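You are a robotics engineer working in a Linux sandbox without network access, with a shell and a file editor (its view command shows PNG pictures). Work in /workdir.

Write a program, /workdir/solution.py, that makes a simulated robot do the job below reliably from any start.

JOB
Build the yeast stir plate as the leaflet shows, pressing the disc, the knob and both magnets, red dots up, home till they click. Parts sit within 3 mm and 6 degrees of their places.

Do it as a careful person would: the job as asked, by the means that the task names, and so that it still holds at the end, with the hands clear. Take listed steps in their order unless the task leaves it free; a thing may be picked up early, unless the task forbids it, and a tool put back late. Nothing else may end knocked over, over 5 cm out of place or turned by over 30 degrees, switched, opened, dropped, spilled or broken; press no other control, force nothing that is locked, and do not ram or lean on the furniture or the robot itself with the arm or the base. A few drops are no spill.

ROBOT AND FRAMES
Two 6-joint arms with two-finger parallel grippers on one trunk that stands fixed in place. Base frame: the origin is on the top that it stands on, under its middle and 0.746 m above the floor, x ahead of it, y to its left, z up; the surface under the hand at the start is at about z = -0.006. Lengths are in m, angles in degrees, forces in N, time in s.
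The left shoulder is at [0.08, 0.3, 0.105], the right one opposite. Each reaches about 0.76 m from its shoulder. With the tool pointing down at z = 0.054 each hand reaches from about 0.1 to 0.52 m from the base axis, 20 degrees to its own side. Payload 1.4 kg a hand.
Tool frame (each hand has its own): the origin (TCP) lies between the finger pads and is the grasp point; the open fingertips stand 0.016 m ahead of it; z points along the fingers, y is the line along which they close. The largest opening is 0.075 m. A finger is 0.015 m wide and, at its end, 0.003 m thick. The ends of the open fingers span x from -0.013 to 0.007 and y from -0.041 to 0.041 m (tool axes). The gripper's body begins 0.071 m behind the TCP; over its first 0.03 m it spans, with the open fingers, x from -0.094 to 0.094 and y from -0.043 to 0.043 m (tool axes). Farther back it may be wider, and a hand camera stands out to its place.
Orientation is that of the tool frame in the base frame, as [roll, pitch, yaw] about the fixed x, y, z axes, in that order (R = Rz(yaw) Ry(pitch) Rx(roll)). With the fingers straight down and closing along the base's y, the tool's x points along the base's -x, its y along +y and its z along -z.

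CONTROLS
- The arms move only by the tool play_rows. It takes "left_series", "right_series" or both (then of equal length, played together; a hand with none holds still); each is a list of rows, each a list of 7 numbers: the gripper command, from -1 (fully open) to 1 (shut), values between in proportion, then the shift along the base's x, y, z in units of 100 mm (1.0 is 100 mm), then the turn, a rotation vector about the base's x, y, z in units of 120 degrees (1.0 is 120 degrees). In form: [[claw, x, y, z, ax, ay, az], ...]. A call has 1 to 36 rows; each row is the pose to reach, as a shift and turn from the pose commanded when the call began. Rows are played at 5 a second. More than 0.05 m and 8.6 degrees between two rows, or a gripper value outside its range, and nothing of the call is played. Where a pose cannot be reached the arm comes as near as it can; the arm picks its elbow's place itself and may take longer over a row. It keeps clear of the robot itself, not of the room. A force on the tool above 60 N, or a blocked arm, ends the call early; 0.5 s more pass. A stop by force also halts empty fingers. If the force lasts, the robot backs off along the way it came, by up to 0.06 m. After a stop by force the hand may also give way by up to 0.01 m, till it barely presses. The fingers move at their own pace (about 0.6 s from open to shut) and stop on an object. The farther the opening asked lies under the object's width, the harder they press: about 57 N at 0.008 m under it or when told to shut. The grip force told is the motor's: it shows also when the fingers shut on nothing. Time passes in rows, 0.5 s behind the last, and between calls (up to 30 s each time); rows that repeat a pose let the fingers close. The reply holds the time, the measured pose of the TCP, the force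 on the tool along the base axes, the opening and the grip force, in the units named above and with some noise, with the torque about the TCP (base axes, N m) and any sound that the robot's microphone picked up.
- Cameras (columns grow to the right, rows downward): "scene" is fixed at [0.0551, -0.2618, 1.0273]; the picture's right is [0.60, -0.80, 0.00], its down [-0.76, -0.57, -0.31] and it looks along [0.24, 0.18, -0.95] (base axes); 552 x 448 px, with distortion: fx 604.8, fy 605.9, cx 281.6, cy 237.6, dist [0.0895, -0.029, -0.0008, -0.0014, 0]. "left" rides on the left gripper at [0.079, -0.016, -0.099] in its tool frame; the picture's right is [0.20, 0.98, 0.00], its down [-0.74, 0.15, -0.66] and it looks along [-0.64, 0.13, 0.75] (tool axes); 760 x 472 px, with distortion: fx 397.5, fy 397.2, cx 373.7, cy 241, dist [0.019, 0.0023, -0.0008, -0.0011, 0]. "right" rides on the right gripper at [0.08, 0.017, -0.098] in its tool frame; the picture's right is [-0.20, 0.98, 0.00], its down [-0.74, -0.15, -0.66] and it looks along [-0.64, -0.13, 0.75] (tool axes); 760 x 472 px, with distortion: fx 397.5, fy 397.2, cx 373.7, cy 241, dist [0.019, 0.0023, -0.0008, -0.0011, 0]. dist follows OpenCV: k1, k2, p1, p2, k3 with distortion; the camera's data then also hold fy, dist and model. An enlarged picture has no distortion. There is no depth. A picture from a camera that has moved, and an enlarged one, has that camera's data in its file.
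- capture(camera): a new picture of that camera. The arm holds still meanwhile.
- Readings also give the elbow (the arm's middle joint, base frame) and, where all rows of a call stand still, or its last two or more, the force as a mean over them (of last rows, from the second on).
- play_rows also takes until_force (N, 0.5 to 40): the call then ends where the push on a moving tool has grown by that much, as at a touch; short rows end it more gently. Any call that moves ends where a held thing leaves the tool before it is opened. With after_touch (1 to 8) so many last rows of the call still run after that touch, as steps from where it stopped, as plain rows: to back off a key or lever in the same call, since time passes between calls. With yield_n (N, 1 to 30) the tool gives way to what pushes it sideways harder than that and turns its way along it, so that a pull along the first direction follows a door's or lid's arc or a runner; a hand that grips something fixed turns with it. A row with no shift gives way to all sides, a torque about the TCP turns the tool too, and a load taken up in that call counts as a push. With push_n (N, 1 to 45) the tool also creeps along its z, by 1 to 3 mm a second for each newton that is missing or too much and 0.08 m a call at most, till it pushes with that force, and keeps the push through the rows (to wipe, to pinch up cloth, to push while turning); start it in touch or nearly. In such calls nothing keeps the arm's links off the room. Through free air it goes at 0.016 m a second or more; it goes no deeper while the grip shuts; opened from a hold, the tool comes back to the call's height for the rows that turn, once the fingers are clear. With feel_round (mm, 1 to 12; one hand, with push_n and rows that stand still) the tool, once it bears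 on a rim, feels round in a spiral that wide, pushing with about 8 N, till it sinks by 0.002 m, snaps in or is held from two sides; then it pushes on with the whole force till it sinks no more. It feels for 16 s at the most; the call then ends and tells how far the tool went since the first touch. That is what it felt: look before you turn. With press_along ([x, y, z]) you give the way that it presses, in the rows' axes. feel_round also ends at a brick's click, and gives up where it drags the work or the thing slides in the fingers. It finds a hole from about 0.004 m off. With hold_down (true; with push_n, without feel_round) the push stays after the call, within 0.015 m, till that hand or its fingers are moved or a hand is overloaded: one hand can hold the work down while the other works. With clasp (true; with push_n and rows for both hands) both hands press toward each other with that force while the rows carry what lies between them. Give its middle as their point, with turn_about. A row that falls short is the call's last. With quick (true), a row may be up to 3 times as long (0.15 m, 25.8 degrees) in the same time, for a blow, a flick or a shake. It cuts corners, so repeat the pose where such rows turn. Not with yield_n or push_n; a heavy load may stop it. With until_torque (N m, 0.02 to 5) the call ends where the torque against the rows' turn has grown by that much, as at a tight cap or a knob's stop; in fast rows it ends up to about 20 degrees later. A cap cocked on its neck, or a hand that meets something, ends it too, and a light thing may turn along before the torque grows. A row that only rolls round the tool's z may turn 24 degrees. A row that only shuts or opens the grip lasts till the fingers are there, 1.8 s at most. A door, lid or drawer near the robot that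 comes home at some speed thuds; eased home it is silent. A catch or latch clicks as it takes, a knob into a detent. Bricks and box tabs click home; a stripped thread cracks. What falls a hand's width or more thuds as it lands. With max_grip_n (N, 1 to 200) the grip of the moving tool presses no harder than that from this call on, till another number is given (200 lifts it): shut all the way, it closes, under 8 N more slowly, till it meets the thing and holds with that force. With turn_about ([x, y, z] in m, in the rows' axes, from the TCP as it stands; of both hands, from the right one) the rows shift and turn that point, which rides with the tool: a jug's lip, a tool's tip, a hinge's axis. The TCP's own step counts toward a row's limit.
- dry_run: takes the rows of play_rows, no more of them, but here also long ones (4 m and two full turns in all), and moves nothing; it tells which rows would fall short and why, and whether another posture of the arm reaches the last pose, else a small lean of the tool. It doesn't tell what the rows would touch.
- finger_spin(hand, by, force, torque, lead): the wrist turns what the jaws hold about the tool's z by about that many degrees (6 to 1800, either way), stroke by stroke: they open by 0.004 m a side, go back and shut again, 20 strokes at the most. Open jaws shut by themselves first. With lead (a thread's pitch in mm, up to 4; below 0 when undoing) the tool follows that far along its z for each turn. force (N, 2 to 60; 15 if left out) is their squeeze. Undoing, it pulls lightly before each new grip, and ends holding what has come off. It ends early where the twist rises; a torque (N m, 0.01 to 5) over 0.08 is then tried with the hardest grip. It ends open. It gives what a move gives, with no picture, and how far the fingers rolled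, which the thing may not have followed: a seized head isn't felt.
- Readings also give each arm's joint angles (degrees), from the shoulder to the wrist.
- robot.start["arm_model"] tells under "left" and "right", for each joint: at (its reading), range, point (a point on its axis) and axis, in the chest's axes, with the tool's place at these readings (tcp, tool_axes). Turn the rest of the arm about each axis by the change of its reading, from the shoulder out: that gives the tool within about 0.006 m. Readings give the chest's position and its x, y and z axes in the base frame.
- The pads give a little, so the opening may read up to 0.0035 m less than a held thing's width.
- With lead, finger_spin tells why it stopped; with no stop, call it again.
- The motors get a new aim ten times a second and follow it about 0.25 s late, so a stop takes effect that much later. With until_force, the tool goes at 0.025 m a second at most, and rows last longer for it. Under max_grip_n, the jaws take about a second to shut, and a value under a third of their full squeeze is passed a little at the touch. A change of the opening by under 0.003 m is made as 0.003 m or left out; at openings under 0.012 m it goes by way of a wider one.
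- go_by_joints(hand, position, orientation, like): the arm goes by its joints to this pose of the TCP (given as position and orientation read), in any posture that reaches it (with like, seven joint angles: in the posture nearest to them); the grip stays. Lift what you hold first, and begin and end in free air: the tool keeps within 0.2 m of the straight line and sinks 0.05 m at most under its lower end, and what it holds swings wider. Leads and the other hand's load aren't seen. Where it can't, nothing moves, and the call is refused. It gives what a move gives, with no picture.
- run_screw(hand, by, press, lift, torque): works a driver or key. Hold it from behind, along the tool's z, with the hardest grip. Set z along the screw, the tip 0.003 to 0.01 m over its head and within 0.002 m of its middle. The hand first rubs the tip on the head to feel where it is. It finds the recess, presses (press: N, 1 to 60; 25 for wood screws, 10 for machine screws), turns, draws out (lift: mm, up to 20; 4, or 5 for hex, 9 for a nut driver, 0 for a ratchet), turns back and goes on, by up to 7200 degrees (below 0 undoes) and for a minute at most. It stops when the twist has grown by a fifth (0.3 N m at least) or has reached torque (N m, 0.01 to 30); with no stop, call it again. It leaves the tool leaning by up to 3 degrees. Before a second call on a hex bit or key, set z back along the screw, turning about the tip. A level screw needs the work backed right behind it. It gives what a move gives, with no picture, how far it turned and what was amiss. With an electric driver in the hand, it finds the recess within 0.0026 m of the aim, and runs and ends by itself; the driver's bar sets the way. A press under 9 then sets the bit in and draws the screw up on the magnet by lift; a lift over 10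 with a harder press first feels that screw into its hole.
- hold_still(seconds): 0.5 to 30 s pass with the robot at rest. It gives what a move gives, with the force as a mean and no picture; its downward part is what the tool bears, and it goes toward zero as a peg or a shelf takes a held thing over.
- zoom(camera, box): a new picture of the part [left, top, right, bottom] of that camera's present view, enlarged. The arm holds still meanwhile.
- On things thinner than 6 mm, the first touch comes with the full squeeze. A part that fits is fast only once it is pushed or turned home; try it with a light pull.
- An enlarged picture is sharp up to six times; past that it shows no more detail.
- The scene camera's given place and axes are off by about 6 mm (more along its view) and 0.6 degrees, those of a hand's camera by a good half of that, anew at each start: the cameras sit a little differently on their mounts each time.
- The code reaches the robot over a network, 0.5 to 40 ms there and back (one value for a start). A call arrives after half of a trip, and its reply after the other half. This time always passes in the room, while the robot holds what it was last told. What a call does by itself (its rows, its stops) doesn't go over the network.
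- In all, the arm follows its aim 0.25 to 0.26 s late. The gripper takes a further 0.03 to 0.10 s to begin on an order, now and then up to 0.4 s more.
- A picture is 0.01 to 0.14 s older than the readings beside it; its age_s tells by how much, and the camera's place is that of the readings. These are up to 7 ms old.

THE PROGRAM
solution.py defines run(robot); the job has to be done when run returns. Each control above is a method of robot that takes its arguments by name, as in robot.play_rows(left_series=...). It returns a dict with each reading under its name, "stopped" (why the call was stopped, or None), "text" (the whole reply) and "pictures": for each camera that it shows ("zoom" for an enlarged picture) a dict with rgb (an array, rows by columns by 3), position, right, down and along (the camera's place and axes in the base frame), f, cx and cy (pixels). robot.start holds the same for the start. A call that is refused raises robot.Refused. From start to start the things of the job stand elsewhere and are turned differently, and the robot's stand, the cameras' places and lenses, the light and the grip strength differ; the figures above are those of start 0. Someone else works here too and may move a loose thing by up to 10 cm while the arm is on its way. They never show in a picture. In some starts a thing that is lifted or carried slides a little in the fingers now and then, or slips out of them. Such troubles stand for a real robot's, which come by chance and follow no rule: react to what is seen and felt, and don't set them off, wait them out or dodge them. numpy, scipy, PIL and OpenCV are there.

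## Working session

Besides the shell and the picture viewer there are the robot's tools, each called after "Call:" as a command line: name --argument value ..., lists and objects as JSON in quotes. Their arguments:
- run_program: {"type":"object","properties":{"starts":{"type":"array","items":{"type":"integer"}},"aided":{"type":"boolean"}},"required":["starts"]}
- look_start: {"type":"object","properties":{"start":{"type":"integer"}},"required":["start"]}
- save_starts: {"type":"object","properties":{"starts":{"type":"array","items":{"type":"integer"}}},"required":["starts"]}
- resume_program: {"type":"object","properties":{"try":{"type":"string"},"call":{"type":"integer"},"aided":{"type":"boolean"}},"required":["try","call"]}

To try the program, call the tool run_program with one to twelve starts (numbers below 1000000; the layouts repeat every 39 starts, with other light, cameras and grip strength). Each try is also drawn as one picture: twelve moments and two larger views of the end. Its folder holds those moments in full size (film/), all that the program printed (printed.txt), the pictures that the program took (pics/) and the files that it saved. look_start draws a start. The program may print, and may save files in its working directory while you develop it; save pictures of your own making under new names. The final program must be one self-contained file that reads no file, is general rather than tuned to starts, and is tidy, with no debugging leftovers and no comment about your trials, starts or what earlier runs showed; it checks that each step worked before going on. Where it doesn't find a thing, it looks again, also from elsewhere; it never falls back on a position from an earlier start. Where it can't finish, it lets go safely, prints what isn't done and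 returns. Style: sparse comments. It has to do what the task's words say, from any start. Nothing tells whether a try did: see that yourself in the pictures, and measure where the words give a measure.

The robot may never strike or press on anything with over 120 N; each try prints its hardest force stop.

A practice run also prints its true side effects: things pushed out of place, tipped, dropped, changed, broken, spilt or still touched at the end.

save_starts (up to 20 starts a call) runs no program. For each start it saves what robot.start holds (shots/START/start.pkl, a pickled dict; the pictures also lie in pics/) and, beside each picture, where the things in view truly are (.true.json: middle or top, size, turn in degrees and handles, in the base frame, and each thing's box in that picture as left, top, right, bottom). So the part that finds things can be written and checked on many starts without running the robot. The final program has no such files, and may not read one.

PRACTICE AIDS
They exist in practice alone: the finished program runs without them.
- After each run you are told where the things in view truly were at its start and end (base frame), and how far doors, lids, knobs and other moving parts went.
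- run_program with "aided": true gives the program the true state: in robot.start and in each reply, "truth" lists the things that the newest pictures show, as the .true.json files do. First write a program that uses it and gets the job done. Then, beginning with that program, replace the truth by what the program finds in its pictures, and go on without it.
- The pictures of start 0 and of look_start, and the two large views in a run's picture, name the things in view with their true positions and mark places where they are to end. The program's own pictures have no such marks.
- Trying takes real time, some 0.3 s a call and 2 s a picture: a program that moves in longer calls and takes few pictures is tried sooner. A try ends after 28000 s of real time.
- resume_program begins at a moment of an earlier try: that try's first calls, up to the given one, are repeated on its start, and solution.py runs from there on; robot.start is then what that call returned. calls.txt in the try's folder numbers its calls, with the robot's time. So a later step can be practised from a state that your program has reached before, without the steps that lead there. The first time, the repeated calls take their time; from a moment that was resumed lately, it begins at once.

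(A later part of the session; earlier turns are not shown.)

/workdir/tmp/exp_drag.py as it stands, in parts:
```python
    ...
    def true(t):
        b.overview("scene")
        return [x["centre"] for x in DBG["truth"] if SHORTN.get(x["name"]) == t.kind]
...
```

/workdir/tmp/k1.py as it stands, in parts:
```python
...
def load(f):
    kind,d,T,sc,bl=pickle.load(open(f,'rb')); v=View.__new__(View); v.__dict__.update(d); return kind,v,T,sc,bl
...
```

```bash
cd /workdir && cat src/h_arm.py src/x_dev.py; cat build.sh exp.sh t.sh r.sh m.sh; cat tmp/rt.py
```

```text
# -------------------------------------------------------------------- arms

OPEN = 0.075
PAD = np.array([0.5, 0, 11.4]) * MM
TUCKED, DRAWN_IN = np.radians([[0, -9, 21, 78, 0, 0], [0, -30, 20, 80, 0, 0]])
PEEKING, RAISED = np.radians([[0, -30, 20, 62, 0, 0], [0, -25, -25, 75, 0, 0]])


class Setback(Exception):
    """A step did not go as planned."""


class Replan(Setback):
    """Things stand otherwise than the plan took them to."""


class Arm:
    """One arm. Poses are true ones, as the cameras measure them, unless they are called aims."""

    def __init__(self, bench, hand):
        self.bench, self.world, self.hand = bench, bench.world, hand
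        self.aim, self.opening = self.read, OPEN
        self.load, self.grip, self.misses = None, None, 0
        self.barred, self.berth = [], ARM_BASE[hand]

    @property
    def other(self):
        return next(arm for arm in self.bench.arms if arm is not self)

    @property
    def read(self):
        return read_pose(self.bench.reply, self.hand)

    @property
    def joints(self):
        return self.world.true_joints(self.hand, self.read)

    @property
    def T(self):
        return chain(self.hand, self.joints)[0]

    @property
    def force(self):
        return np.array(self.bench.reply[self.hand + "_force"])

    @property
    def width(self):
        return self.bench.reply[self.hand + "_grip_width"]

    @property
    def stretch(self):
        """How far out the hand is, against a middling reach; the arm is the softer for it."""
        return max(norm((self.T[:3, 3] - ARM_BASE[self.hand])[:2]) / 0.34, 1)

    @property
    def strain(self):
        return norm(gap(self.aim, self.read)[0])

    def grips(self, width):
        return max(width - 5 * MM, 0.2 * MM) < self.width < width + 3 * MM

    def check_load(self):
        if not self.grips(self.grip.width):
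            raise Setback(f"the {self.load.kind} has slipped")

    def motor_angles(self, q):
        return q - self.world.joint_error(self.hand, q - self.world.joint_error(self.hand, q))

    def limited(self, q):
        motors = self.motor_angles(q)
        return q + np.clip(motors, JOINT_LOW + DEG, JOINT_HIGH - DEG) - motors

    def aim_for(self, T):
        return chain(self.hand, self.motor_angles(solve_joints(self.hand, T, stretch=True)))[0]

    def play(self, aims, **options):
        """Plays a row for each aim, and more where they lie far apart; returns why it stopped early, if it did."""
        claw = float(np.clip(1 - 2 * self.opening / OPEN, -1, 1))
        aims = [T for a, b in zip([self.aim] + aims, aims) for T in stepped(a, b, 47 * MM, 8.2 * DEG)]
        for first in range(0, len(aims), 36):
            batch, strain = aims[first:first + 36], self.strain
            rows = [[claw, *(shift * 10).tolist(), *(turn / (120 * DEG)).tolist()]
                    for shift, turn in (gap(self.aim, aim) for aim in batch)]
            try:
                reply = self.bench.take(self.bench.robot.play_rows(**{self.hand + "_series": rows}, **options))
            except self.bench.robot.Refused as refusal:
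                raise Setback(f"a move was refused: {refusal}") from None
            self.aim, bearable = batch[-1], 12 * MM if "would meet" in reply["text"] else strain + 30 * MM
            if "out of reach" in reply["text"]:
                nearest = solve_joints(self.hand, self.aim, stretch=True)
                self.aim = chain(self.hand, nearest)[0]
                if self.strain > bearable:
                    self.barred.append(nearest)
                    self.aim = self.read
                    raise Setback("the arm cannot go that way")
            if reply["stopped"] or "commanded pose is now" in reply["text"]:
                self.aim = self.read
                return reply["stopped"]
        return None

    def slide(self, aim, step=15 * MM, rest=1, **options):
        return self.play(stepped(self.aim, aim, step, 6 * DEG) + [aim] * rest, **options)

    def rise(self, height, step=15 * MM):
        q = self.limited(solve_joints(self.hand, shifted(self.T, height * EZ), stretch=True))
        self.slide(chain(self.hand, self.motor_angles(q))[0], step)

    def nudge(self, shift, turn=np.zeros(3)):
        if self.slide(pose(self.aim[:3, 3] + shift, rot(turn) @ self.aim[:3, :3]), 2 * MM, rest=0):
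            raise Setback("the arm was stopped")

    def settle(self, T, within=0.5 * MM):
        """Goes to a pose close by and nudges the aim till the tool rests there in spite of friction."""
        shift, turn = gap(self.T, T)
        if norm(shift) > 5 * MM or norm(turn) > 2 * DEG:
            self.slide(self.aim_for(shifted(T, MM * EZ)), 8 * MM)
        bearable = self.strain + 10 * MM
        for _ in range(14):
            shift, turn = gap(self.T, T)
            if norm(shift * [1, 1, 0.5]) < within and norm(turn) < 0.7 * DEG or self.strain > bearable:
                break
            self.nudge(0.5 * shift, 0.5 * turn)
        if norm(shift) > 3 * MM + 2 * within:
            dbg("  unsettled", shift / MM, turn / DEG, gap(self.aim, self.read)[0] / MM, self.force)  #D
            raise Setback("the hand does not get to its place")

    def bear_on(self, force):
        """Winds the soft joints up so that the pads push with that much more force, and in no other direction."""
        T, points, axes = chain(self.hand, self.joints)
        torques = np.cross(axes, apply(T, PAD) - points) @ force
        q = solve_joints(self.hand, self.aim, stretch=True) + torques / JOINT_SPRINGS
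        return self.slide(chain(self.hand, np.clip(q, JOINT_LOW + DEG, JOINT_HIGH - DEG))[0], 3 * MM, rest=2)

    def relax(self, sunk=0.0):
        self.slide(shifted(self.read, -sunk * EZ), 8 * MM)

    def set_opening(self, opening, **options):
        rows = 2 + int(abs(opening - self.width) / 0.025)
        self.opening = min(opening, OPEN)
        self.play([self.aim] * rows, **options)

    def balls(self, q, opening, load):
        T = chain(self.hand, q)[0]
        carried = [] if load is None else [moved_balls(T, load)]
        return np.vstack([link_balls(self.hand, q), *carried, moved_balls(T, hand_balls(self.hand, opening))])

    def room(self, q, opening, obstacles, load=None):
        """Least clearance of the arm, and of the balls of its load, from the obstacles and from itself."""
        balls = self.balls(q, opening, load)
        links, outer = balls[:10], np.vstack([balls[-16:], balls[14:14 + (0 if load is None else len(load))]])
        apart = cdist(outer[:, :3], links[:, :3]) - outer[:, 3:] - links[:, 3]
        return clearance(obstacles, balls[3:], min(float(apart.min()) - 5 * MM, ROOMY))

    def sweep(self, a, b, step=16 * MM, angle=3.8 * DEG):
        """Joint angles at short, even steps from a to b."""
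        poses = [chain(self.hand, a + t * (b - a))[0] for t in np.linspace(0, 1, 5)]
        longest = max(max(norm(shift) / step, norm(turn) / angle) for shift, turn in map(gap, poses, poses[1:]))
        return list(np.linspace(a, b, int(4 * longest) + 2)[1:])

    def route(self, T, opening, care=1.0):
        """Waypoints of the lowest way to a pose that clears everything: up, across (folded if need be) and down."""
        obstacles, load = self.bench.obstacles(self), self.load.balls() if self.load else None
        columns = [[self.limited(solve_joints(self.hand, shifted(end, 0.02 * k * EZ), True, min(k, 3) * 2.5 * MM))
                    for k in range(9)] for end in (self.T, T)]
        bodies = [[self.balls(q, opening, load) for q in column] for column in columns]
        for obstacle in obstacles:  # no more margin than both ends leave
            obstacle.margin *= care
            obstacle.margin += min(0, *(max(map(obstacle.clearance, body)) - 12 * MM for body in bodies))
        rooms = [np.array([self.room(q, opening, obstacles, load) for q in column]) for column in columns]
        wanted = min(8 * MM, *(room.max() - MM for room in rooms))
        levels = sorted(itertools.product(*(np.flatnonzero(room > wanted) for room in rooms)),
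                        key=lambda p: sum(p) + 0.1 * max(p))
        ways = [(pair, 0, TUCKED) for pair in levels[:40]]
        ways += [(pair, share, fold) for share, fold in ((0.35, TUCKED), (0.8, TUCKED), (1, DRAWN_IN))
                 for pair in levels[:40:5]]
        ways += [(pair, 1, np.radians([0, *angles, 0, 0]))
                 for angles in itertools.product((-10, -35, 10), (10, -10, -30), (80, 55))
                 for pair in levels[::len(levels) // 3 + 1] + levels[-1:]]
        best = (min(wanted, 0), None)
        for (i, j), share, fold in ways:
            a, b = columns[0][i], columns[1][j]
            across = [a, *(q + share * (fold - q) * [0, 1, 1, 1, 1, 0] for q in (a, b) if share), b]
            steps, least = [q for leg in zip(across, across[1:]) for q in self.sweep(*leg)], ROOMY
            for q in steps[2::4] + steps[::4] + steps[1::2]:
                least = min(least, self.room(q, opening, obstacles, load))
                if least <= best[0]:
                    break
            else:
                best = least, columns[0][:i:3] + across + columns[1][:j:3][::-1]
                if least > wanted:
                    break
        if best[1] is None and care < 0.5:
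            raise Setback("no free way for the arm")
        return best[1] or self.route(T, opening, care - 0.35)

    def follow(self, T, opening):
        waypoints = self.route(T, max(opening, self.width))
        steps = [q for a, b in zip(waypoints, waypoints[1:]) for q in self.sweep(a, b, 32 * MM, 7.5 * DEG) + [b]]
        aims = [chain(self.hand, self.motor_angles(q))[0] for q in steps]
        self.opening = opening
        try:
            stopped = self.play([blend(self.aim, aims[0], 0.5)] + aims)
        except Setback:
            reached = np.linalg.norm(np.array(steps) - self.joints, axis=1).argmin()
            self.play(aims[:reached][::-1])
            raise
        if stopped:
            raise Setback("the arm was stopped on its way")
        dbg("  arrived", self.hand, gap(self.aim, self.read)[0] / MM, gap(self.aim, self.read)[1] / DEG)  #D
        if self.strain > 25 * MM:
            self.aim = self.read

    def travel(self, T, opening=None):
        """Goes to a pose, once the other arm has made way."""
        q, other = solve_joints(self.hand, T, stretch=True), self.other
        needed = [Obstacle(np.vstack([hull, hull - 0.06 * EZ]), 40 * MM) for hull in arm_hulls(self.hand, q, OPEN)]
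        other.park(needed)
        dbg("  between", other.room(other.joints, other.width, needed) / MM + 40, other.joints / DEG)  #D
        if other.room(other.joints, other.width, needed) < -40 * MM:
            self.barred.append(self.motor_angles(q))
            raise Replan("the other arm cannot make way")
        self.follow(T, self.opening if opening is None else min(opening, OPEN))

    def park(self, avoiding=()):
        """Folds the arm over its foot, turned as far aside as there is room."""
        obstacles, outward = self.bench.obstacles(self) + list(avoiding), 1 if self.hand == "left" else -1
        load, now = self.load.balls() if self.load else None, self.joints
        folds = (TUCKED, (40, 30, 20)), (DRAWN_IN, (*range(40, -71, -10), 60, 80)), (RAISED, range(40, -81, -20))
        folded = [fold + [outward * bearing * DEG, 0, 0, 0, 0, 0] for fold, bearings in folds for bearing in bearings]

        def there(q):
            return np.abs(q - now).max() < 5 * DEG

        def merit(q):
            behind_leaflet = (inv(self.bench.leaflet.T) @ chain(self.hand, q)[0])[1, 3] > 0
            liking = 4 * there(q) - 10 * behind_leaflet - 5 * (q[2] == RAISED[2])
            return min(self.room(q, OPEN, obstacles, load), 15 * MM) + liking * MM

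        q = max(folded, key=merit)
        self.berth = chain(self.hand, q)[0][:3, 3]
        if not there(q):
            self.follow(chain(self.hand, q)[0], self.opening)


import os, pickle, traceback
np.set_printoptions(precision=2, suppress=True, linewidth=200)
DBG = {"out": None, "n": 0, "truth": None, "clock": 0, "calls": 0, "pics": 0, "save": True}
SHORTN = {'stir plate case': 'case', 'speed board': 'board', 'fan': 'fan', 'stir plate top': 'top', 'magnet disc': 'disc', 'magnet': 'magnet', 'speed knob': 'knob', 'slotted block': 'block'}
def dbg(*a):
    if DBG["out"] is None: DBG["out"] = open("out.txt", "w")
    print("%d|%.0f" % (DBG["calls"], DBG["clock"]), *[round(float(x), 3) if isinstance(x, (float, np.floating)) else x for x in a], file=DBG["out"], flush=True)
def dbg_reply(r):
    if "clock" not in r:
        if "heard" in r["text"]: dbg("  TEXT in picture", r["text"])
        return
    DBG["clock"] = r["clock"]
    x = [l[:260] for l in r['text'].split('\n') if not l.startswith(('left_', 'right_', 'left joints', 'right joints', 'chest', 'clock', 'stops so far', 'hardest'))]
    if x: dbg("  TEXT", x)
def dbg_draw(view, name, points, corners, size=420):
    if not DBG["save"]: return ""
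    im = (255 * (view.rgb[..., ::-1] / 255.) ** 0.65).astype(np.uint8)
    uv = np.clip(view.project(corners), 0, view.size)
    c = (uv.min(0) + uv.max(0)) / 2; h = max(np.ptp(uv, axis=0).max() * 0.6, 10); k = size / (2 * h)
    im = cv2.warpAffine(im, np.array([[k, 0, -k * (c[0] - h)], [0, k, -k * (c[1] - h)]]), (size, size))
    for u in (view.project(points) - c + h) * k:
        cv2.circle(im, (int(u[0] * 16), int(u[1] * 16)), 10, (0, 255, 0), -1, cv2.LINE_AA, 4)
    DBG["n"] += 1
    cv2.imwrite("f%03d_%s.jpg" % (DBG["n"], name), im)
    return "f%03d" % DBG["n"]
def dbg_fit(bench, view, thing, fit, blockers, *more):
    shape = bench.body(thing)
    n = dbg_draw(view, thing.kind, visible_edges(view, shape, fit.T, fit.scale, blockers)[0], apply(fit.T, shape.corners * fit.scale))
    dbg("  fit", n, thing.kind, "%.2f n%d" % (fit.score, fit.count), *more)
def dbg_held(view, thing, shape, fit, guess, axes, blockers):
    n = dbg_draw(view, "held", visible_edges(view, shape, fit.T, fit.scale, blockers)[0], apply(fit.T, shape.corners * fit.scale))
    d, w = gap(guess, fit.T)
    dbg("  held", n, thing.kind, "%.2f n%d" % (fit.score, fit.count), d @ axes / MM, w @ axes / DEG)
def dbg_magnet(bench, view, middle, scores, k, T, ray):
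    m = apply(T, EZ * bench.world.scale * MAGNET_HEIGHT / 2)
    T = shifted(T, view.T[:3, 3] + ray * norm(m - view.T[:3, 3]) - m)
    n = dbg_draw(view, "magnet", apply(T, SHAPES["magnet"].corners * bench.world.scale), middle + box_corners(-1, 1, -1, 1, 0, 0) * 0.02, 260)
    dbg("  magnet", n, middle[:2], "k", k, "%.2f rival %.2f lying %.2f up %.2f" % (scores[k], scores[(k + 18) % 36], scores[:36].max(), scores[36]))
def dbg_dump(kind, view, T, scale, blockers):
    pickle.dump((kind, {k: getattr(view, k) for k in ("rgb", "size", "focal", "centre", "dist", "T")}, T, scale, blockers), open("d%03d_%s.pkl" % (DBG["n"], kind), "wb"))
def true_T(t, sc):
    T = flat_pose(*t['centre'][:2], t['foot_top_z'][0], t['yaw'] * DEG)
    return T @ pose((0, 25 * MM * sc, 0)) if 'case' in t['name'] else T
def dbg_state(bench):
    o = []
    for t in bench.things:
        if not t.on_table: o.append(t.kind + ":-"); continue
        c = [x for x in DBG["truth"] or [] if SHORTN.get(x["name"]) == t.kind]
        if not c: o.append(t.kind + "?" * t.missing + "@%d,%d" % tuple(t.middle()[:2] / MM)); continue
        x = min(c, key=lambda x: norm(x["centre"] - t.middle()))
        per = {"fan": 90, "top": 90, "disc": 180, "block": 180, "knob": 1e-9}.get(t.kind, 360)
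        o.append("%s%s(%.0f,%.0f,%.0f)" % (t.kind, "?" * t.missing, *(t.middle() - x["centre"])[:2] / MM, wrap(yaw_of(t.T) / DEG - x["yaw"], per)))
    dbg("  state s=%.3f z=%.1f" % (bench.world.scale, bench.world.table / MM), *o)
def dbg_truth(bench, kind=None, fresh=True):
    if not DBG["truth"]: return
    if fresh: bench.robot.hold_still(seconds=0.5); pickle.dump((bench.world.__dict__, DBG["truth"]), open("world.pkl", "wb"))
    c = [x for x in DBG["truth"] if "case" in x["name"]]
    if not c: return
    C = true_T(c[0], bench.world.scale); o = []
    for x in DBG["truth"]:
        k = SHORTN.get(x["name"]); p = apply(inv(C), x["centre"]) / bench.world.scale
        if k and k != "case" and (kind == k or kind is None) and norm(p[:2]) < 0.12:
            o.append("%s(%.1f,%.1f z%.1f yaw%.0f tilt%d)" % (k, *p[:2] / MM, (x["foot_top_z"][0] - C[2, 3]) / MM / bench.world.scale, wrap(x["yaw"] - c[0]["yaw"], 360), x["tilt"]))
    dbg("  TRUTH", *o)
class Spy:
    def __init__(s, r):
        s.r = r; s.start = r.start; s.Refused = r.Refused; DBG["truth"] = r.start.get("truth")
    def __getattr__(s, name):
        def call(**kw):
            out = getattr(s.r, name)(**kw); DBG["calls"] += 1
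            if out.get("truth"): DBG["truth"] = out["truth"]
            return out
        return call
import contextlib
@contextlib.contextmanager
def suppress(kind):
    try: yield
    except kind as e: dbg("SETBACK (suppressed)", e if isinstance(e, Setback) else "Error " + traceback.format_exc())
if "run" in globals():
    _run = run
    def run(robot):
        t = time.process_time()
        try: _run(Spy(robot))
        except Exception:
            dbg("Error", traceback.format_exc())
        dbg("END cpu", time.process_time() - t)
#!/bin/bash
# build.sh dev|final
cd /workdir
if [ "$1" = final ]; then cat src/[a-w]_*.py | grep -v '#D$' > solution.py; else cat src/[a-w]_*.py src/x_dev.py > solution.py; fi
python -m py_compile solution.py && wc -l solution.py
#!/bin/bash
cat src/[a-w]_*.py ${1:-tmp/exp_run.py} src/x_dev.py > solution.py; python -m py_compile solution.py
#!/bin/bash
# t.sh run : troubles only
for r in "$@"; do for d in runs/${r}_start*; do echo -n "== ${d#runs/} snaps $(grep -c 'heard: snap' $d/out.txt): "; grep -E "DROPPED|FALLEN|SETBACK|REPLAN|Error|END|TEXT" $d/out.txt | grep -v -e "heard: snap'\]" -e "TEXT ..head pan" | sed 's/|[0-9]*//; s/  */ /g; s/is not where it was/?/; s/hand out of reach, approached as far as the arm can/OOR/; s/ the / /g; s/SETBACK/SB/; s/REPLAN/RP/' | cut -c1-${C:-90} | tr '\n' ';' | cut -c1-${N:-900}; done; done
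#!/bin/bash
# r.sh run from to [exclude] : out.txt by call numbers
awk -F'|' -v a=$2 -v b=$3 '$1+0>=a && $1+0<=b' runs/$1/out.txt | grep -vE "${4:-^$}" | sed 's/\[ */[/g; s/  */ /g; s/ \]/]/g; s/|[0-9]*//' | cut -c1-${W:-150}
#!/bin/bash
# m.sh rundir cols scale n n n
d=runs/$1; c=$2; s=$3; shift 3
python mont.py tmp/m.jpg $c $s $(for n in "$@"; do ls $d/f$(printf %03d $n)_*; done)
import pickle,sys
sys.path.insert(0,'/workdir')
import solution as S
from solution import *
S.dbg=lambda *a:None
class R:
    start=pickle.load(open('/workdir/shots/61/start.pkl','rb'))
    class Refused(Exception): pass
def mk():
    job=Job(R()); b=job.bench
    v=b.view("scene",R.start["pictures"]["scene"])
    b.leaflet=Leaflet(b.world,v,0.51,-0.09,-0.66,0.4)
    for t,(x,y,a) in ((b.case,(342,-150,-52)),(b.top,(436,-399,-178)),(b.fan,(290,181,-154)),(b.block,(197,-10,-52)),(b.disc,(301,29,0)),(b.knob,(201,-286,0))):
        t.stand(flat_pose(x*MM,y*MM,0,a*DEG))
    return job,b
def put(b,arm,q):
    T=chain(arm.hand,q)[0]
    b.reply={**b.reply,arm.hand+"_position":T[:3,3],arm.hand+"_orientation":Rotation.from_matrix(T[:3,:3]).as_euler("xyz",degrees=True)}
    arm.aim=arm.read
if __name__=="__main__":
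    job,b=mk(); L,Rr=b.arms
    put(b,L,RAISED+[-60*DEG,0,0,0,0,0])
    park=TUCKED+[-40*DEG,0,0,0,0,0]
    put(b,Rr,park)
    _,e=job.plan.direct(b.fan); move=cheapest([m for m in e if m.arm is Rr],job.plan.taking(b.fan))
    print(move.arm.hand,move.cost)
    T=above(b.fan.T@move.grip.G,HOVER)
    def show(w):
        obs=b.obstacles(Rr)
        print(np.array(w)/DEG)
        steps=[q for a,c in zip(w,w[1:]) for q in Rr.sweep(a,c)]
        print(np.array([[o.clearance(Rr.balls(q,OPEN,None)[3:])/MM for o in obs] for q in steps]).min(0))
    show(Rr.route(T,OPEN))
    for d in ((0,0,0),(3,3,-3),(5,0,0),(0,5,0),(-5,0,0)):
        put(b,Rr,solve_joints("right",shifted(T,np.array(d)*MM)))
        try: show(Rr.route(chain("right",park)[0],OPEN))
        except Setback as e: print(d,e)
```

```bash
cd /workdir && ls; ls -t tmp/*.py | head -30; ls shots | tr '\n' ' '; cat ed.py py.sh; cat src/a_kin.py | sed -n 1,160p
```

```text
__pycache__
build.sh
dev.py
ds.py
ed.py
exp.sh
m.sh
mont.py
o.sh
pics
py.sh
r.sh
runs
s.sh
shots
solution.py
src
start0
t.sh
tmp
tr.py
tmp/exp_run.py
tmp/e1.py
tmp/reach.py
tmp/final_057.py
tmp/slips.py
tmp/hp.py
tmp/rt2.py
tmp/rt.py
tmp/hs.py
tmp/cs.py
tmp/ar.py
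tmp/lu.py
tmp/lf2.py
tmp/exp_look.py
tmp/e2.py
tmp/lf.py
tmp/wrap.py
tmp/before.py
tmp/lint.py
tmp/st5.py
tmp/st4.py
tmp/st3.py
tmp/k.py
tmp/exp_k.py
tmp/st2.py
tmp/st.py
tmp/v1.py
tmp/d3.py
tmp/d2.py
tmp/exp_dry.py
0 1 10 103 11 12 13 14 142 15 16 17 18 19 2 20 21 22 23 24 25 26 27 3 38 39 4 40 41 42 43 44 45 46 47 48 49 5 50 500 501 502 503 504 505 506 507 508 509 51 510 511 512 513 514 515 52 53 54 55 56 57 58 59 6 60 61 62 63 64 65 66 7 77 8 9 import sys
def sub(f,a,b,n=1):
    p='/workdir/src/'+f; s=open(p).read()
    assert s.count(a)>=1, (f,'NOT FOUND',a[:70])
    assert n!=1 or s.count(a)==1, (f,'AMBIGUOUS',a[:70])
    open(p,'w').write(s.replace(a,b))
def between(f,a,b,new):
    p='/workdir/src/'+f; s=open(p).read(); i=s.index(a); j=s.index(b,i+1) if b else len(s)
    open(p,'w').write(s[:i]+new+s[j:])
#!/bin/bash
cd /workdir; export OMP_NUM_THREADS=1 OPENBLAS_NUM_THREADS=1; PYTHONPATH=/workdir:$PYTHONPATH python "$@"
import copy
import itertools
import re
import time
from collections import namedtuple
from contextlib import suppress
from functools import partial

import cv2
import numpy as np
from scipy import ndimage, optimize
from scipy.spatial import ConvexHull
from scipy.spatial.distance import cdist
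from scipy.spatial.transform import Rotation

MM = 1e-3
DEG = np.pi / 180
EX, EY, EZ = np.eye(3)
HANDS = ("left", "right")


# ---------------------------------------------------------------- geometry

def unit(v):
    v = np.asarray(v, float)
    return v / np.maximum(np.linalg.norm(v, axis=-1, keepdims=True), 1e-12)


def norm(v):
    return float(np.linalg.norm(v))


def rot(vector):
    return cv2.Rodrigues(np.asarray(vector, float).reshape(3, 1))[0]


def rotvec(R):
    return Rotation.from_matrix(R).as_rotvec()


def pose(p=(0, 0, 0), R=None):
    T = np.eye(4)
    T[:3, 3] = p
    if R is not None:
        T[:3, :3] = R
    return T


def spin(angle, axis=EZ):
    return pose(R=rot(axis * angle))


def flat_pose(x, y, z, yaw):
    return pose((x, y, z), rot(EZ * yaw))


def inv(T):
    return pose(-T[:3, :3].T @ T[:3, 3], T[:3, :3].T)


def apply(T, points):
    return np.asarray(points, float) @ T[:3, :3].T + T[:3, 3]


def shifted(T, shift):
    return pose(T[:3, 3] + shift, T[:3, :3])


def yaw_of(T):
    return np.arctan2(T[1, 0], T[0, 0])


def wrap(angle, period=2 * np.pi):
    return (angle + period / 2) % period - period / 2


def angle_between(a, b):
    return float(np.arccos(np.clip(unit(a) @ unit(b), -1, 1)))


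def gap(A, B):
    """Shift and turn, in base axes, that lead from pose A to pose B."""
    return B[:3, 3] - A[:3, 3], rotvec(B[:3, :3] @ A[:3, :3].T)


def blend(A, B, t):
    shift, turn = gap(A, B)
    return pose(A[:3, 3] + t * shift, rot(t * turn) @ A[:3, :3])


def stepped(A, B, step, angle):
    """Poses that lead from A to B in steps no longer than that."""
    shift, turn = gap(A, B)
    count = int(max(norm(shift) / step, norm(turn) / angle)) + 1
    return [blend(A, B, (k + 1) / count) for k in range(count)]


# -------------------------------------------------------------- kinematics

ARM_BASE = {"left": np.array([0.06, 0.3, 0.105]), "right": np.array([0.06, -0.3, 0.105])}
SHOULDER, UPPER_ARM, WRIST_LINK = 0.02, 0.264, 0.074
FOREARM, FOREARM_BEND = np.hypot(0.245, 0.06), np.arctan2(0.06, 0.245)
WRIST_TO_TCP = np.array([0.044, 0, 0.1663])
TOOL_AT_ZERO = np.array([[0, 0, 1], [0, 1, 0], [-1, 0, 0.]])
JOINT_LOW = np.radians([-148, -88, -74, -88, -88, -118])
JOINT_HIGH = np.radians([148, 118, 85, 88, 88, 118])
JOINT_SPRINGS = np.array([80, 80, 80, 13, 13, 13])  # N m per radian


def read_pose(reply, hand):
    return pose(reply[hand + "_position"],
                Rotation.from_euler("xyz", reply[hand + "_orientation"], degrees=True).as_matrix())


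def chain(hand, q):
    """Tool pose, and a point on each joint's axis with that axis."""
    R1 = rot(EZ * q[0])
    out, side = R1[:, 0], R1[:, 1]
    shoulder = ARM_BASE[hand] + SHOULDER * out
    elbow = shoulder + UPPER_ARM * (np.sin(q[1]) * out + np.cos(q[1]) * EZ)
    slope = q[1] + q[2] - FOREARM_BEND
    knuckle = elbow + FOREARM * (np.cos(slope) * out - np.sin(slope) * EZ)
    R4 = R1 @ rot(EY * (q[1] + q[2] + q[3]))
    wrist = knuckle + WRIST_LINK * R4[:, 0]
    R = R4 @ rot(-EZ * q[4]) @ rot(EX * q[5]) @ TOOL_AT_ZERO
    points = np.array([ARM_BASE[hand], shoulder, elbow, knuckle, wrist, wrist])
    axes = np.array([EZ, side, side, side, -R4[:, 2], R[:, 2]])
    return pose(wrist + R @ WRIST_TO_TCP, R), points, axes


def solve_joints(hand, T, stretch=False, spare=0.0):
    """Elbow-up joint angles for a tool pose. Out of reach: None, or those that stretch toward it but for the spare."""
    R = T[:3, :3]
    w = T[:3, 3] - R @ WRIST_TO_TCP - ARM_BASE[hand]
    q0 = np.arctan2(w[1], w[0])
    M = rot(-EZ * q0) @ R @ TOOL_AT_ZERO.T
    pitch = np.arctan2(-M[2, 0], M[0, 0])
    r = np.hypot(w[0], w[1]) - SHOULDER - WRIST_LINK * np.cos(pitch)
    z = w[2] + WRIST_LINK * np.sin(pitch)
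    d = min(np.hypot(r, z), UPPER_ARM + FOREARM - 1e-6 * stretch - spare)
    if not 0.05 < d < UPPER_ARM + FOREARM:
        return None
    q1 = np.arctan2(r, z) - np.arccos((UPPER_ARM ** 2 + d * d - FOREARM ** 2) / (2 * UPPER_ARM * d))
    inner = np.arccos((UPPER_ARM ** 2 + FOREARM ** 2 - d * d) / (2 * UPPER_ARM * FOREARM))
    q2 = np.pi / 2 - inner + FOREARM_BEND
    return np.array([q0, q1, q2, wrap(pitch - q1 - q2), -np.arcsin(np.clip(M[1, 0], -1, 1)),
                     np.arctan2(-M[1, 2], M[1, 1])])


def joint_margin(q):
    return -1.0 if q is None else float(np.minimum(q - JOINT_LOW, JOINT_HIGH - q).min())


def pointing_down(yaw, tilt=0.0):
    """Tool axes with the fingers down; a tilt above 0 swings them away from the camera's side."""
    return rot(EZ * yaw) @ np.diag([-1.0, 1, -1]) @ rot(-EY * tilt)
```

```bash
cd /workdir && cat src/f_room.py; grep -n "def top_shape" -A28 src/c_shapes.py; grep -n "def knob_shape" -A16 src/c_shapes.py
```

```text
# --------------------------------------------------------------- clearance

ROOMY = 30 * MM
FINGER_SECTIONS = np.array([(16.4, -6, 2.5), (10, -13, 4), (-2, -25, 7),
                            (-17, -42, 16), (-24, -50, 20), (-40, -88, 27)])


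def box_corners(x0, x1, y0, y1, z0, z1):
    return np.array([(x, y, z) for x in (x0, x1) for y in (y0, y1) for z in (z0, z1)], float)


def post_corners(x, y, radius, top):
    a = np.arange(10) * np.pi / 5
    return np.array([(x + radius * np.cos(b), y + radius * np.sin(b), z) for b in a for z in (-0.02, top)])


def finger_balls():
    """Balls (x, y, z, radius) over one finger's skin, with y from its inner face."""
    balls = []
    for z in (16.4, 13.5, 10.5, 7.5, 4.5, 1.5, -2, -5.5, -9, -13, -17, -21, -25, -30, -35, -40):
        back, thick = (np.interp(-z, -FINGER_SECTIONS[:, 0], FINGER_SECTIONS[:, k]) for k in (1, 2))
        radius = (16.4 - z) / 20
        for x in np.linspace(back, 7, 5):
            balls.append((x, thick * (0.5 if x == back else 1), z, radius))
        balls += [(back, 0, z, radius), (7, 0, z, radius)]
    return np.array(balls) * MM


FINGER_BALLS = finger_balls()
PALM_BALLS = np.array([(x, y, -58, 22) for x in (-74, -42, -10) for y in (-30, 0, 30)]
                      + [(-44, 0, z, 36) for z in (-95, -130)]) * MM


def hand_balls(hand, opening):
    """Balls that cover the gripper and its camera, in the tool's frame."""
    finger = FINGER_BALLS + [0, opening / 2, 0, 0]
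    side = 18 if hand == "right" else -18
    camera = [(87, side, -107, 19)] + [(x, side / 2, -116, 13) for x in (5, 25, 45, 65)]
    return np.vstack([finger, finger * [1, -1, 1, 1], PALM_BALLS, np.array(camera) * MM])


def link_balls(hand, q):
    """Balls that cover the upper arm (the first six), the forearm and the wrist, in the base frame."""
    _, (_, shoulder, elbow, knuckle, wrist, _), axes = chain(hand, q)
    crook = elbow + 0.06 * rot(-axes[2] * (np.pi / 2 - FOREARM_BEND)) @ unit(knuckle - elbow)
    balls = [(*(shoulder + t * (elbow - shoulder)), 0.042) for t in np.linspace(0, 1, 6)]
    balls += [(*(crook + t * (knuckle - crook)), 0.045) for t in np.linspace(0, 1, 6)]
    return np.array(balls + [(*wrist, 0.04), (*(wrist - 0.05 * axes[4]), 0.04)])


def moved_balls(T, balls):
    return np.column_stack([apply(T, balls[:, :3]), balls[:, 3]])


def hand_hulls(T, opening):
    """Corners of convex pieces round the fingers and the palm, to tell what they hide."""
    hulls = [box_corners(-90, 9, -50, 50, -90, -42) * MM]
    for a in (-1, 1):
        for sections in (FINGER_SECTIONS[:3], FINGER_SECTIONS[2:5], FINGER_SECTIONS[4:]):
            hulls.append([(x * MM, a * (opening / 2 + y * MM), z * MM) for z, back, thick in sections
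                          for x, y in ((back, 0), (7, 0), (7, thick), (back / 2, thick))])
        hulls.append(box_corners(-0.088, 0.008, a * opening / 2, a * (opening / 2 + 0.03), -0.075, -0.04))
    return [apply(T, corners) for corners in hulls]


def arm_hulls(hand, q, opening):
    """Corners of convex pieces round a whole arm."""
    T = chain(hand, q)[0]
    links, gripper = link_balls(hand, q), moved_balls(T, hand_balls(hand, opening))
    spikes = np.vstack([np.eye(3), -np.eye(3), unit(box_corners(-1, 1, -1, 1, -1, 1))]) * 1.15
    groups = [links[[0, 5]], links[[5, 6]], links[[6, 11]], links[11:], gripper[-7:-5], gripper[-5:]]
    return [(g[:, None, :3] + g[:, None, 3:] * spikes).reshape(-1, 3) for g in groups] \
        + [np.vstack([gripper[:-16, :3], apply(T, box_corners(-0.092, 0.008, -0.065, 0.065, -0.08, -0.04))])]


class Obstacle:
    """Convex solids to keep a margin from."""

    def __init__(self, corners, margin, solids=None):
        self.solids = solids or [hull_planes(corners)]
        self.planes = np.concatenate(self.solids)
        self.first = np.cumsum([0] + [len(s) for s in self.solids[:-1]])
        self.corners, self.margin = corners, margin
        self.middle, self.half = (corners.max(0) + corners.min(0)) / 2, np.ptp(corners, axis=0) / 2

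    def clearance(self, balls, least=ROOMY):
        near = balls[(np.abs(balls[:, :3] - self.middle) - self.half).max(1) - balls[:, 3] < least + self.margin]
        if not len(near):
            return least
        heights = np.maximum.reduceat(near[:, :3] @ self.planes[:, :3].T + self.planes[:, 3], self.first, axis=1)
        return min(float((heights.min(1) - near[:, 3]).min()) - self.margin, least)


def clearance(obstacles, balls, least=ROOMY):
    for obstacle in obstacles:
        least = obstacle.clearance(balls, least)
    return least


def mast_hulls(eye):
    """Corners of convex pieces round the leaning mast and its head, unless the eye sits on it."""
    foot, bend, head = (np.array([x, 0, z]) + size * box_corners(-1, 1, -1, 1, -1, 1)
                        for x, z, size in ((-0.012, 0.11, 0.024), (-0.17, 0.53, 0.024), (-0.145, 0.64, 0.055)))
    return [np.vstack([foot, bend]), np.vstack([bend, head])] if norm(eye - head.mean(0)) > 0.15 else []


def stand_obstacles(T):
    """The arms' feet and the camera's pole."""
    pieces = [(post_corners(0, 0, 0.053, 0.06), 5), (post_corners(0, 0, 0.04, 0.6), 18)]
    for x, y, _ in ARM_BASE.values():
        plates = [box_corners(x - a, x + a, y - b, y + b, -0.02, z)
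                  for a, b, z in ((0.045, 0.11, 0), (0.036, 0.1, 0.012))]
        pieces += [(np.vstack(plates), 1), (post_corners(x, y, 0.05, 0.15), 15)]
    return [Obstacle(apply(T, corners), margin * MM) for corners, margin in pieces]
188:def top_shape():
189-    half, under, face, top, ring = 64, 6.5, 8.8, 20, 28.9
190-    s = Shape(3)
191-    s.prism(square(half), under, face)
192-    s.path(square(half), face)
193-    s.path(square(half), under, 0.4, 6)
194-    s.cone(0, 0, face, top, ring, ring, 0.5)
195-    s.ring(0, 0, top, ring)
196-    s.ring(0, 0, top, 24.8)
197-    s.ring(0, 0, face, ring, 0.5)
198-    s.prism(square(59.5), 0, under)
199-    s.painted((-55, -35, 35, 55), (-55, -20, 20, 55), (face,))
200-    return s
201-
202-
203-def knob_shape():
204-    shoulder, top = 16.9, 19
205-    s = Shape(1.5)
206-    s.cone(0, 0, 0, shoulder, 13.9, 13.55)
207-    s.cone(0, 0, shoulder, top, 13.55, 12, 0)
208-    for z, radius in ((0, 13.9), (shoulder, 13.55), (top, 12)):
209-        s.ring(0, 0, z, radius, 0.5)
210-    s.ring(0, 0, 19.35, 9, step=1)
211-    s.painted((-5, 0, 5), (-5, 0, 5), (top,))
212-    return s
213-
214-
215-MAGNET_RADIUS, MAGNET_HEIGHT, DOT_RADIUS = 6 * MM, 15 * MM, 4.5 * MM
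216-
203:def knob_shape():
204-    shoulder, top = 16.9, 19
205-    s = Shape(1.5)
206-    s.cone(0, 0, 0, shoulder, 13.9, 13.55)
207-    s.cone(0, 0, shoulder, top, 13.55, 12, 0)
208-    for z, radius in ((0, 13.9), (shoulder, 13.55), (top, 12)):
209-        s.ring(0, 0, z, radius, 0.5)
210-    s.ring(0, 0, 19.35, 9, step=1)
211-    s.painted((-5, 0, 5), (-5, 0, 5), (top,))
212-    return s
213-
214-
215-MAGNET_RADIUS, MAGNET_HEIGHT, DOT_RADIUS = 6 * MM, 15 * MM, 4.5 * MM
216-
217-
218-def magnet_shape():
219-    s = Shape(1)
```

```bash
cd /workdir && cat tmp/st5.py; cat tmp/exp_run.py; python - <<'E'
import json,glob
for n in (27,66,6,45,18,57):
    for f in sorted(glob.glob(f'shots/{n}/**/*scene*.true.json',recursive=True)):
        d=json.load(open(f)); d=d if isinstance(d,list) else d.get('things',d)
        print(n,[(t['name'],[round(x,3) for x in t['centre'][:2]]) for t in d if 'centre' in t])
E
```

```text
import glob,re,sys,pickle
import numpy as np
rows=[]
for f in sorted(sum((glob.glob(f'runs/{r}_start*/out.txt') for r in ('039','040','041','043','044')),[])):
    d=f[:-8]
    try: W,truth=pickle.load(open(d+'/world.pkl','rb'))
    except Exception as e: print(d,e); continue
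    c=[x for x in truth if 'case' in x['name']]
    if not c: continue
    c=c[0]
    dumps=sorted(glob.glob(d+'/d*_board.pkl'))
    if not dumps: continue
    k,v,T,sc,bl=pickle.load(open(dumps[0],'rb'))
    ex=np.array([np.cos(np.radians(c['yaw'])),np.sin(np.radians(c['yaw'])),0])
    away=-np.sign((v['T'][:3,3]-T[:3,3])@ex)
    kind=None;last=None
    for l in open(f):
        w=l.split()
        if len(w)<3: continue
        if w[1]=='FIT': kind=w[2]; tilt=float(w[5]); hand=w[3]
        elif kind=='board' and w[1]=='line': ln=[float(x) for x in re.findall(r'-?\d+\.\d*',l.split('line')[1])]
        elif kind=='board' and w[1]=='held': hs=float(w[4])
        elif kind=='board' and w[1]=='fit' and w[3]=='case': cs=float(w[4])
        elif kind=='board' and w[1]=='TRUTH': last=[float(x) for x in re.findall(r'-?\d+\.?\d*',l.split('TRUTH')[1])]
        elif kind=='board' and w[1]=='lowered': break
    if not last: continue
    ts=min(c['size'][:2])/0.128
    believed=-np.array(ln[:3])@ex
    rows.append((away*(last[0]*sc-believed), last[2]*sc-6*ts+ln[2], 100*(sc/ts-1), tilt, hs, cs))
    print(d[5:], hand[0], "xerr %5.1f zerr %5.1f scale err %5.1f%% tilt %4.0f held %.2f case %.2f"%rows[-1])
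R=np.array(rows); print(R.mean(0),R.std(0)); print(np.corrcoef(R.T).round(2))

def knob_truth(bench, arm):
    bench.close_up(arm, apply(arm.T, np.array([[0, 0, 0.016]])), 40 * MM)
    x = [t for t in DBG["truth"] if "knob" in t["name"]]
    return (np.array(x[0]["centre"]) / MM, x[0]["tilt"]) if x else None

def run(robot):
    job = Job(robot); bench = job.bench; h = job.handler
    job.lookout.orient(); job.lookout.take_stock()
    arm = bench.arms[1]; knob = bench.knob
    job.lookout.calibrate(arm)
    job.lookout.find(knob)
    for trial, (slope, roll, beyond, deep) in enumerate([(71, 62, 3, 4), (68, 62, 3, 4), (62, 62, 3, 4), (62, 62, 0, 8), (62, 62, 6, 8)]):
        def tip(T):
            here = T[:3, 3]
            out = unit((here - ARM_BASE["right"]) * [1, 1, 0])
            return fingertip_at("right", here + beyond * MM * out + 19.3 * MM * bench.world.scale * EZ, slope, roll), out
        target, out = tip(knob.T)
        arm.travel(shifted(target, 25 * MM * EZ - 10 * MM * out), OPEN)
        seen = h.level(knob, job.lookout.check(arm, knob))
        target, out = tip(seen)
        arm.settle(shifted(target, 30 * MM * EZ - 5 * MM * out), 3 * MM)
        seen = h.level(knob, job.lookout.check(arm, knob))
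        target, out = tip(seen)
        dbg("TRIAL", slope, roll, beyond, deep, "seen", seen[:3, 3] / MM, knob_truth(bench, arm), solve_joints("right", target) is not None)
        arm.set_opening(0)
        with suppress(Setback): arm.settle(shifted(target, 6 * MM * EZ), 1.5 * MM)
        h.lower(arm, shifted(target, -3 * MM * EZ), 4 * MM, mouth=-np.inf)
        start = arm.T
        shift, turn = gap(arm.read, shifted(arm.aim, -deep * MM * arm.stretch ** 2 * EZ))
        aims = [arm.aim_for(T) for T in [start] * 3 + stepped(start, shifted(start, -out * 0.023), 4 * MM, DEG)]
        for first in range(0, len(aims), 3):
            arm.play([pose(aim[:3, 3] + shift, rot(turn) @ aim[:3, :3]) for aim in aims[first:first + 3]])
            dbg("    drag", gap(target, arm.T)[0] / MM, gap(target, arm.T)[1] / DEG, arm.force, knob_truth(bench, arm))
        arm.relax(); arm.rise(HOVER); arm.set_opening(OPEN)
        dbg("AFTER", knob_truth(bench, arm))
        with suppress(Setback): job.lookout.check(arm, knob)
        job.lookout.find(knob)
27 [('stir plate case', [0.292, -0.292]), ('speed board', [0.317, -0.054]), ('fan', [0.13, -0.157]), ('stir plate top', [0.53, -0.281]), ('magnet disc', [0.134, 0.009]), ('magnet', [0.042, -0.098]), ('magnet', [0.142, -0.065]), ('speed knob', [0.775, -0.006]), ('leaflet', [0.448, 0.149]), ('slotted block', [0.317, -0.054])]
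66 [('stir plate case', [0.292, -0.292]), ('speed board', [0.317, -0.054]), ('fan', [0.13, -0.157]), ('stir plate top', [0.53, -0.281]), ('magnet disc', [0.134, 0.009]), ('magnet', [0.042, -0.098]), ('magnet', [0.142, -0.065]), ('speed knob', [0.775, -0.006]), ('leaflet', [0.448, 0.149]), ('slotted block', [0.317, -0.054])]
6 [('stir plate case', [0.452, -0.162]), ('speed board', [0.374, 0.064]), ('fan', [0.173, 0.022]), ('stir plate top', [0.59, 0.017]), ('magnet disc', [0.287, -0.029]), ('magnet', [0.243, 0.12]), ('magnet', [0.314, -0.094]), ('speed knob', [0.784, -0.123]), ('leaflet', [0.51, 0.273]), ('slotted block', [0.374, 0.064])]
45 [('stir plate case', [0.452, -0.162]), ('speed board', [0.374, 0.064]), ('fan', [0.173, 0.022]), ('stir plate top', [0.59, 0.017]), ('magnet disc', [0.287, -0.029]), ('magnet', [0.243, 0.12]), ('magnet', [0.314, -0.094]), ('speed knob', [0.784, -0.123]), ('leaflet', [0.51, 0.273]), ('slotted block', [0.374, 0.064])]
18 [('stir plate case', [0.489, 0.08]), ('speed board', [0.342, 0.041]), ('fan', [0.31, -0.095]), ('stir plate top', [0.68, -0.094]), ('magnet disc', [0.225, 0.118]), ('magnet', [0.471, -0.059]), ('magnet', [0.215, -0.12]), ('speed knob', [0.727, 0.043]), ('slotted block', [0.342, 0.041]), ('leaflet', [0.576, 0.346])]
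57 [('stir plate case', [0.489, 0.08]), ('speed board', [0.342, 0.041]), ('fan', [0.31, -0.095]), ('stir plate top', [0.68, -0.094]), ('magnet disc', [0.225, 0.118]), ('magnet', [0.471, -0.059]), ('magnet', [0.215, -0.12]), ('speed knob', [0.727, 0.043]), ('slotted block', [0.342, 0.041]), ('leaflet', [0.576, 0.346])]
```

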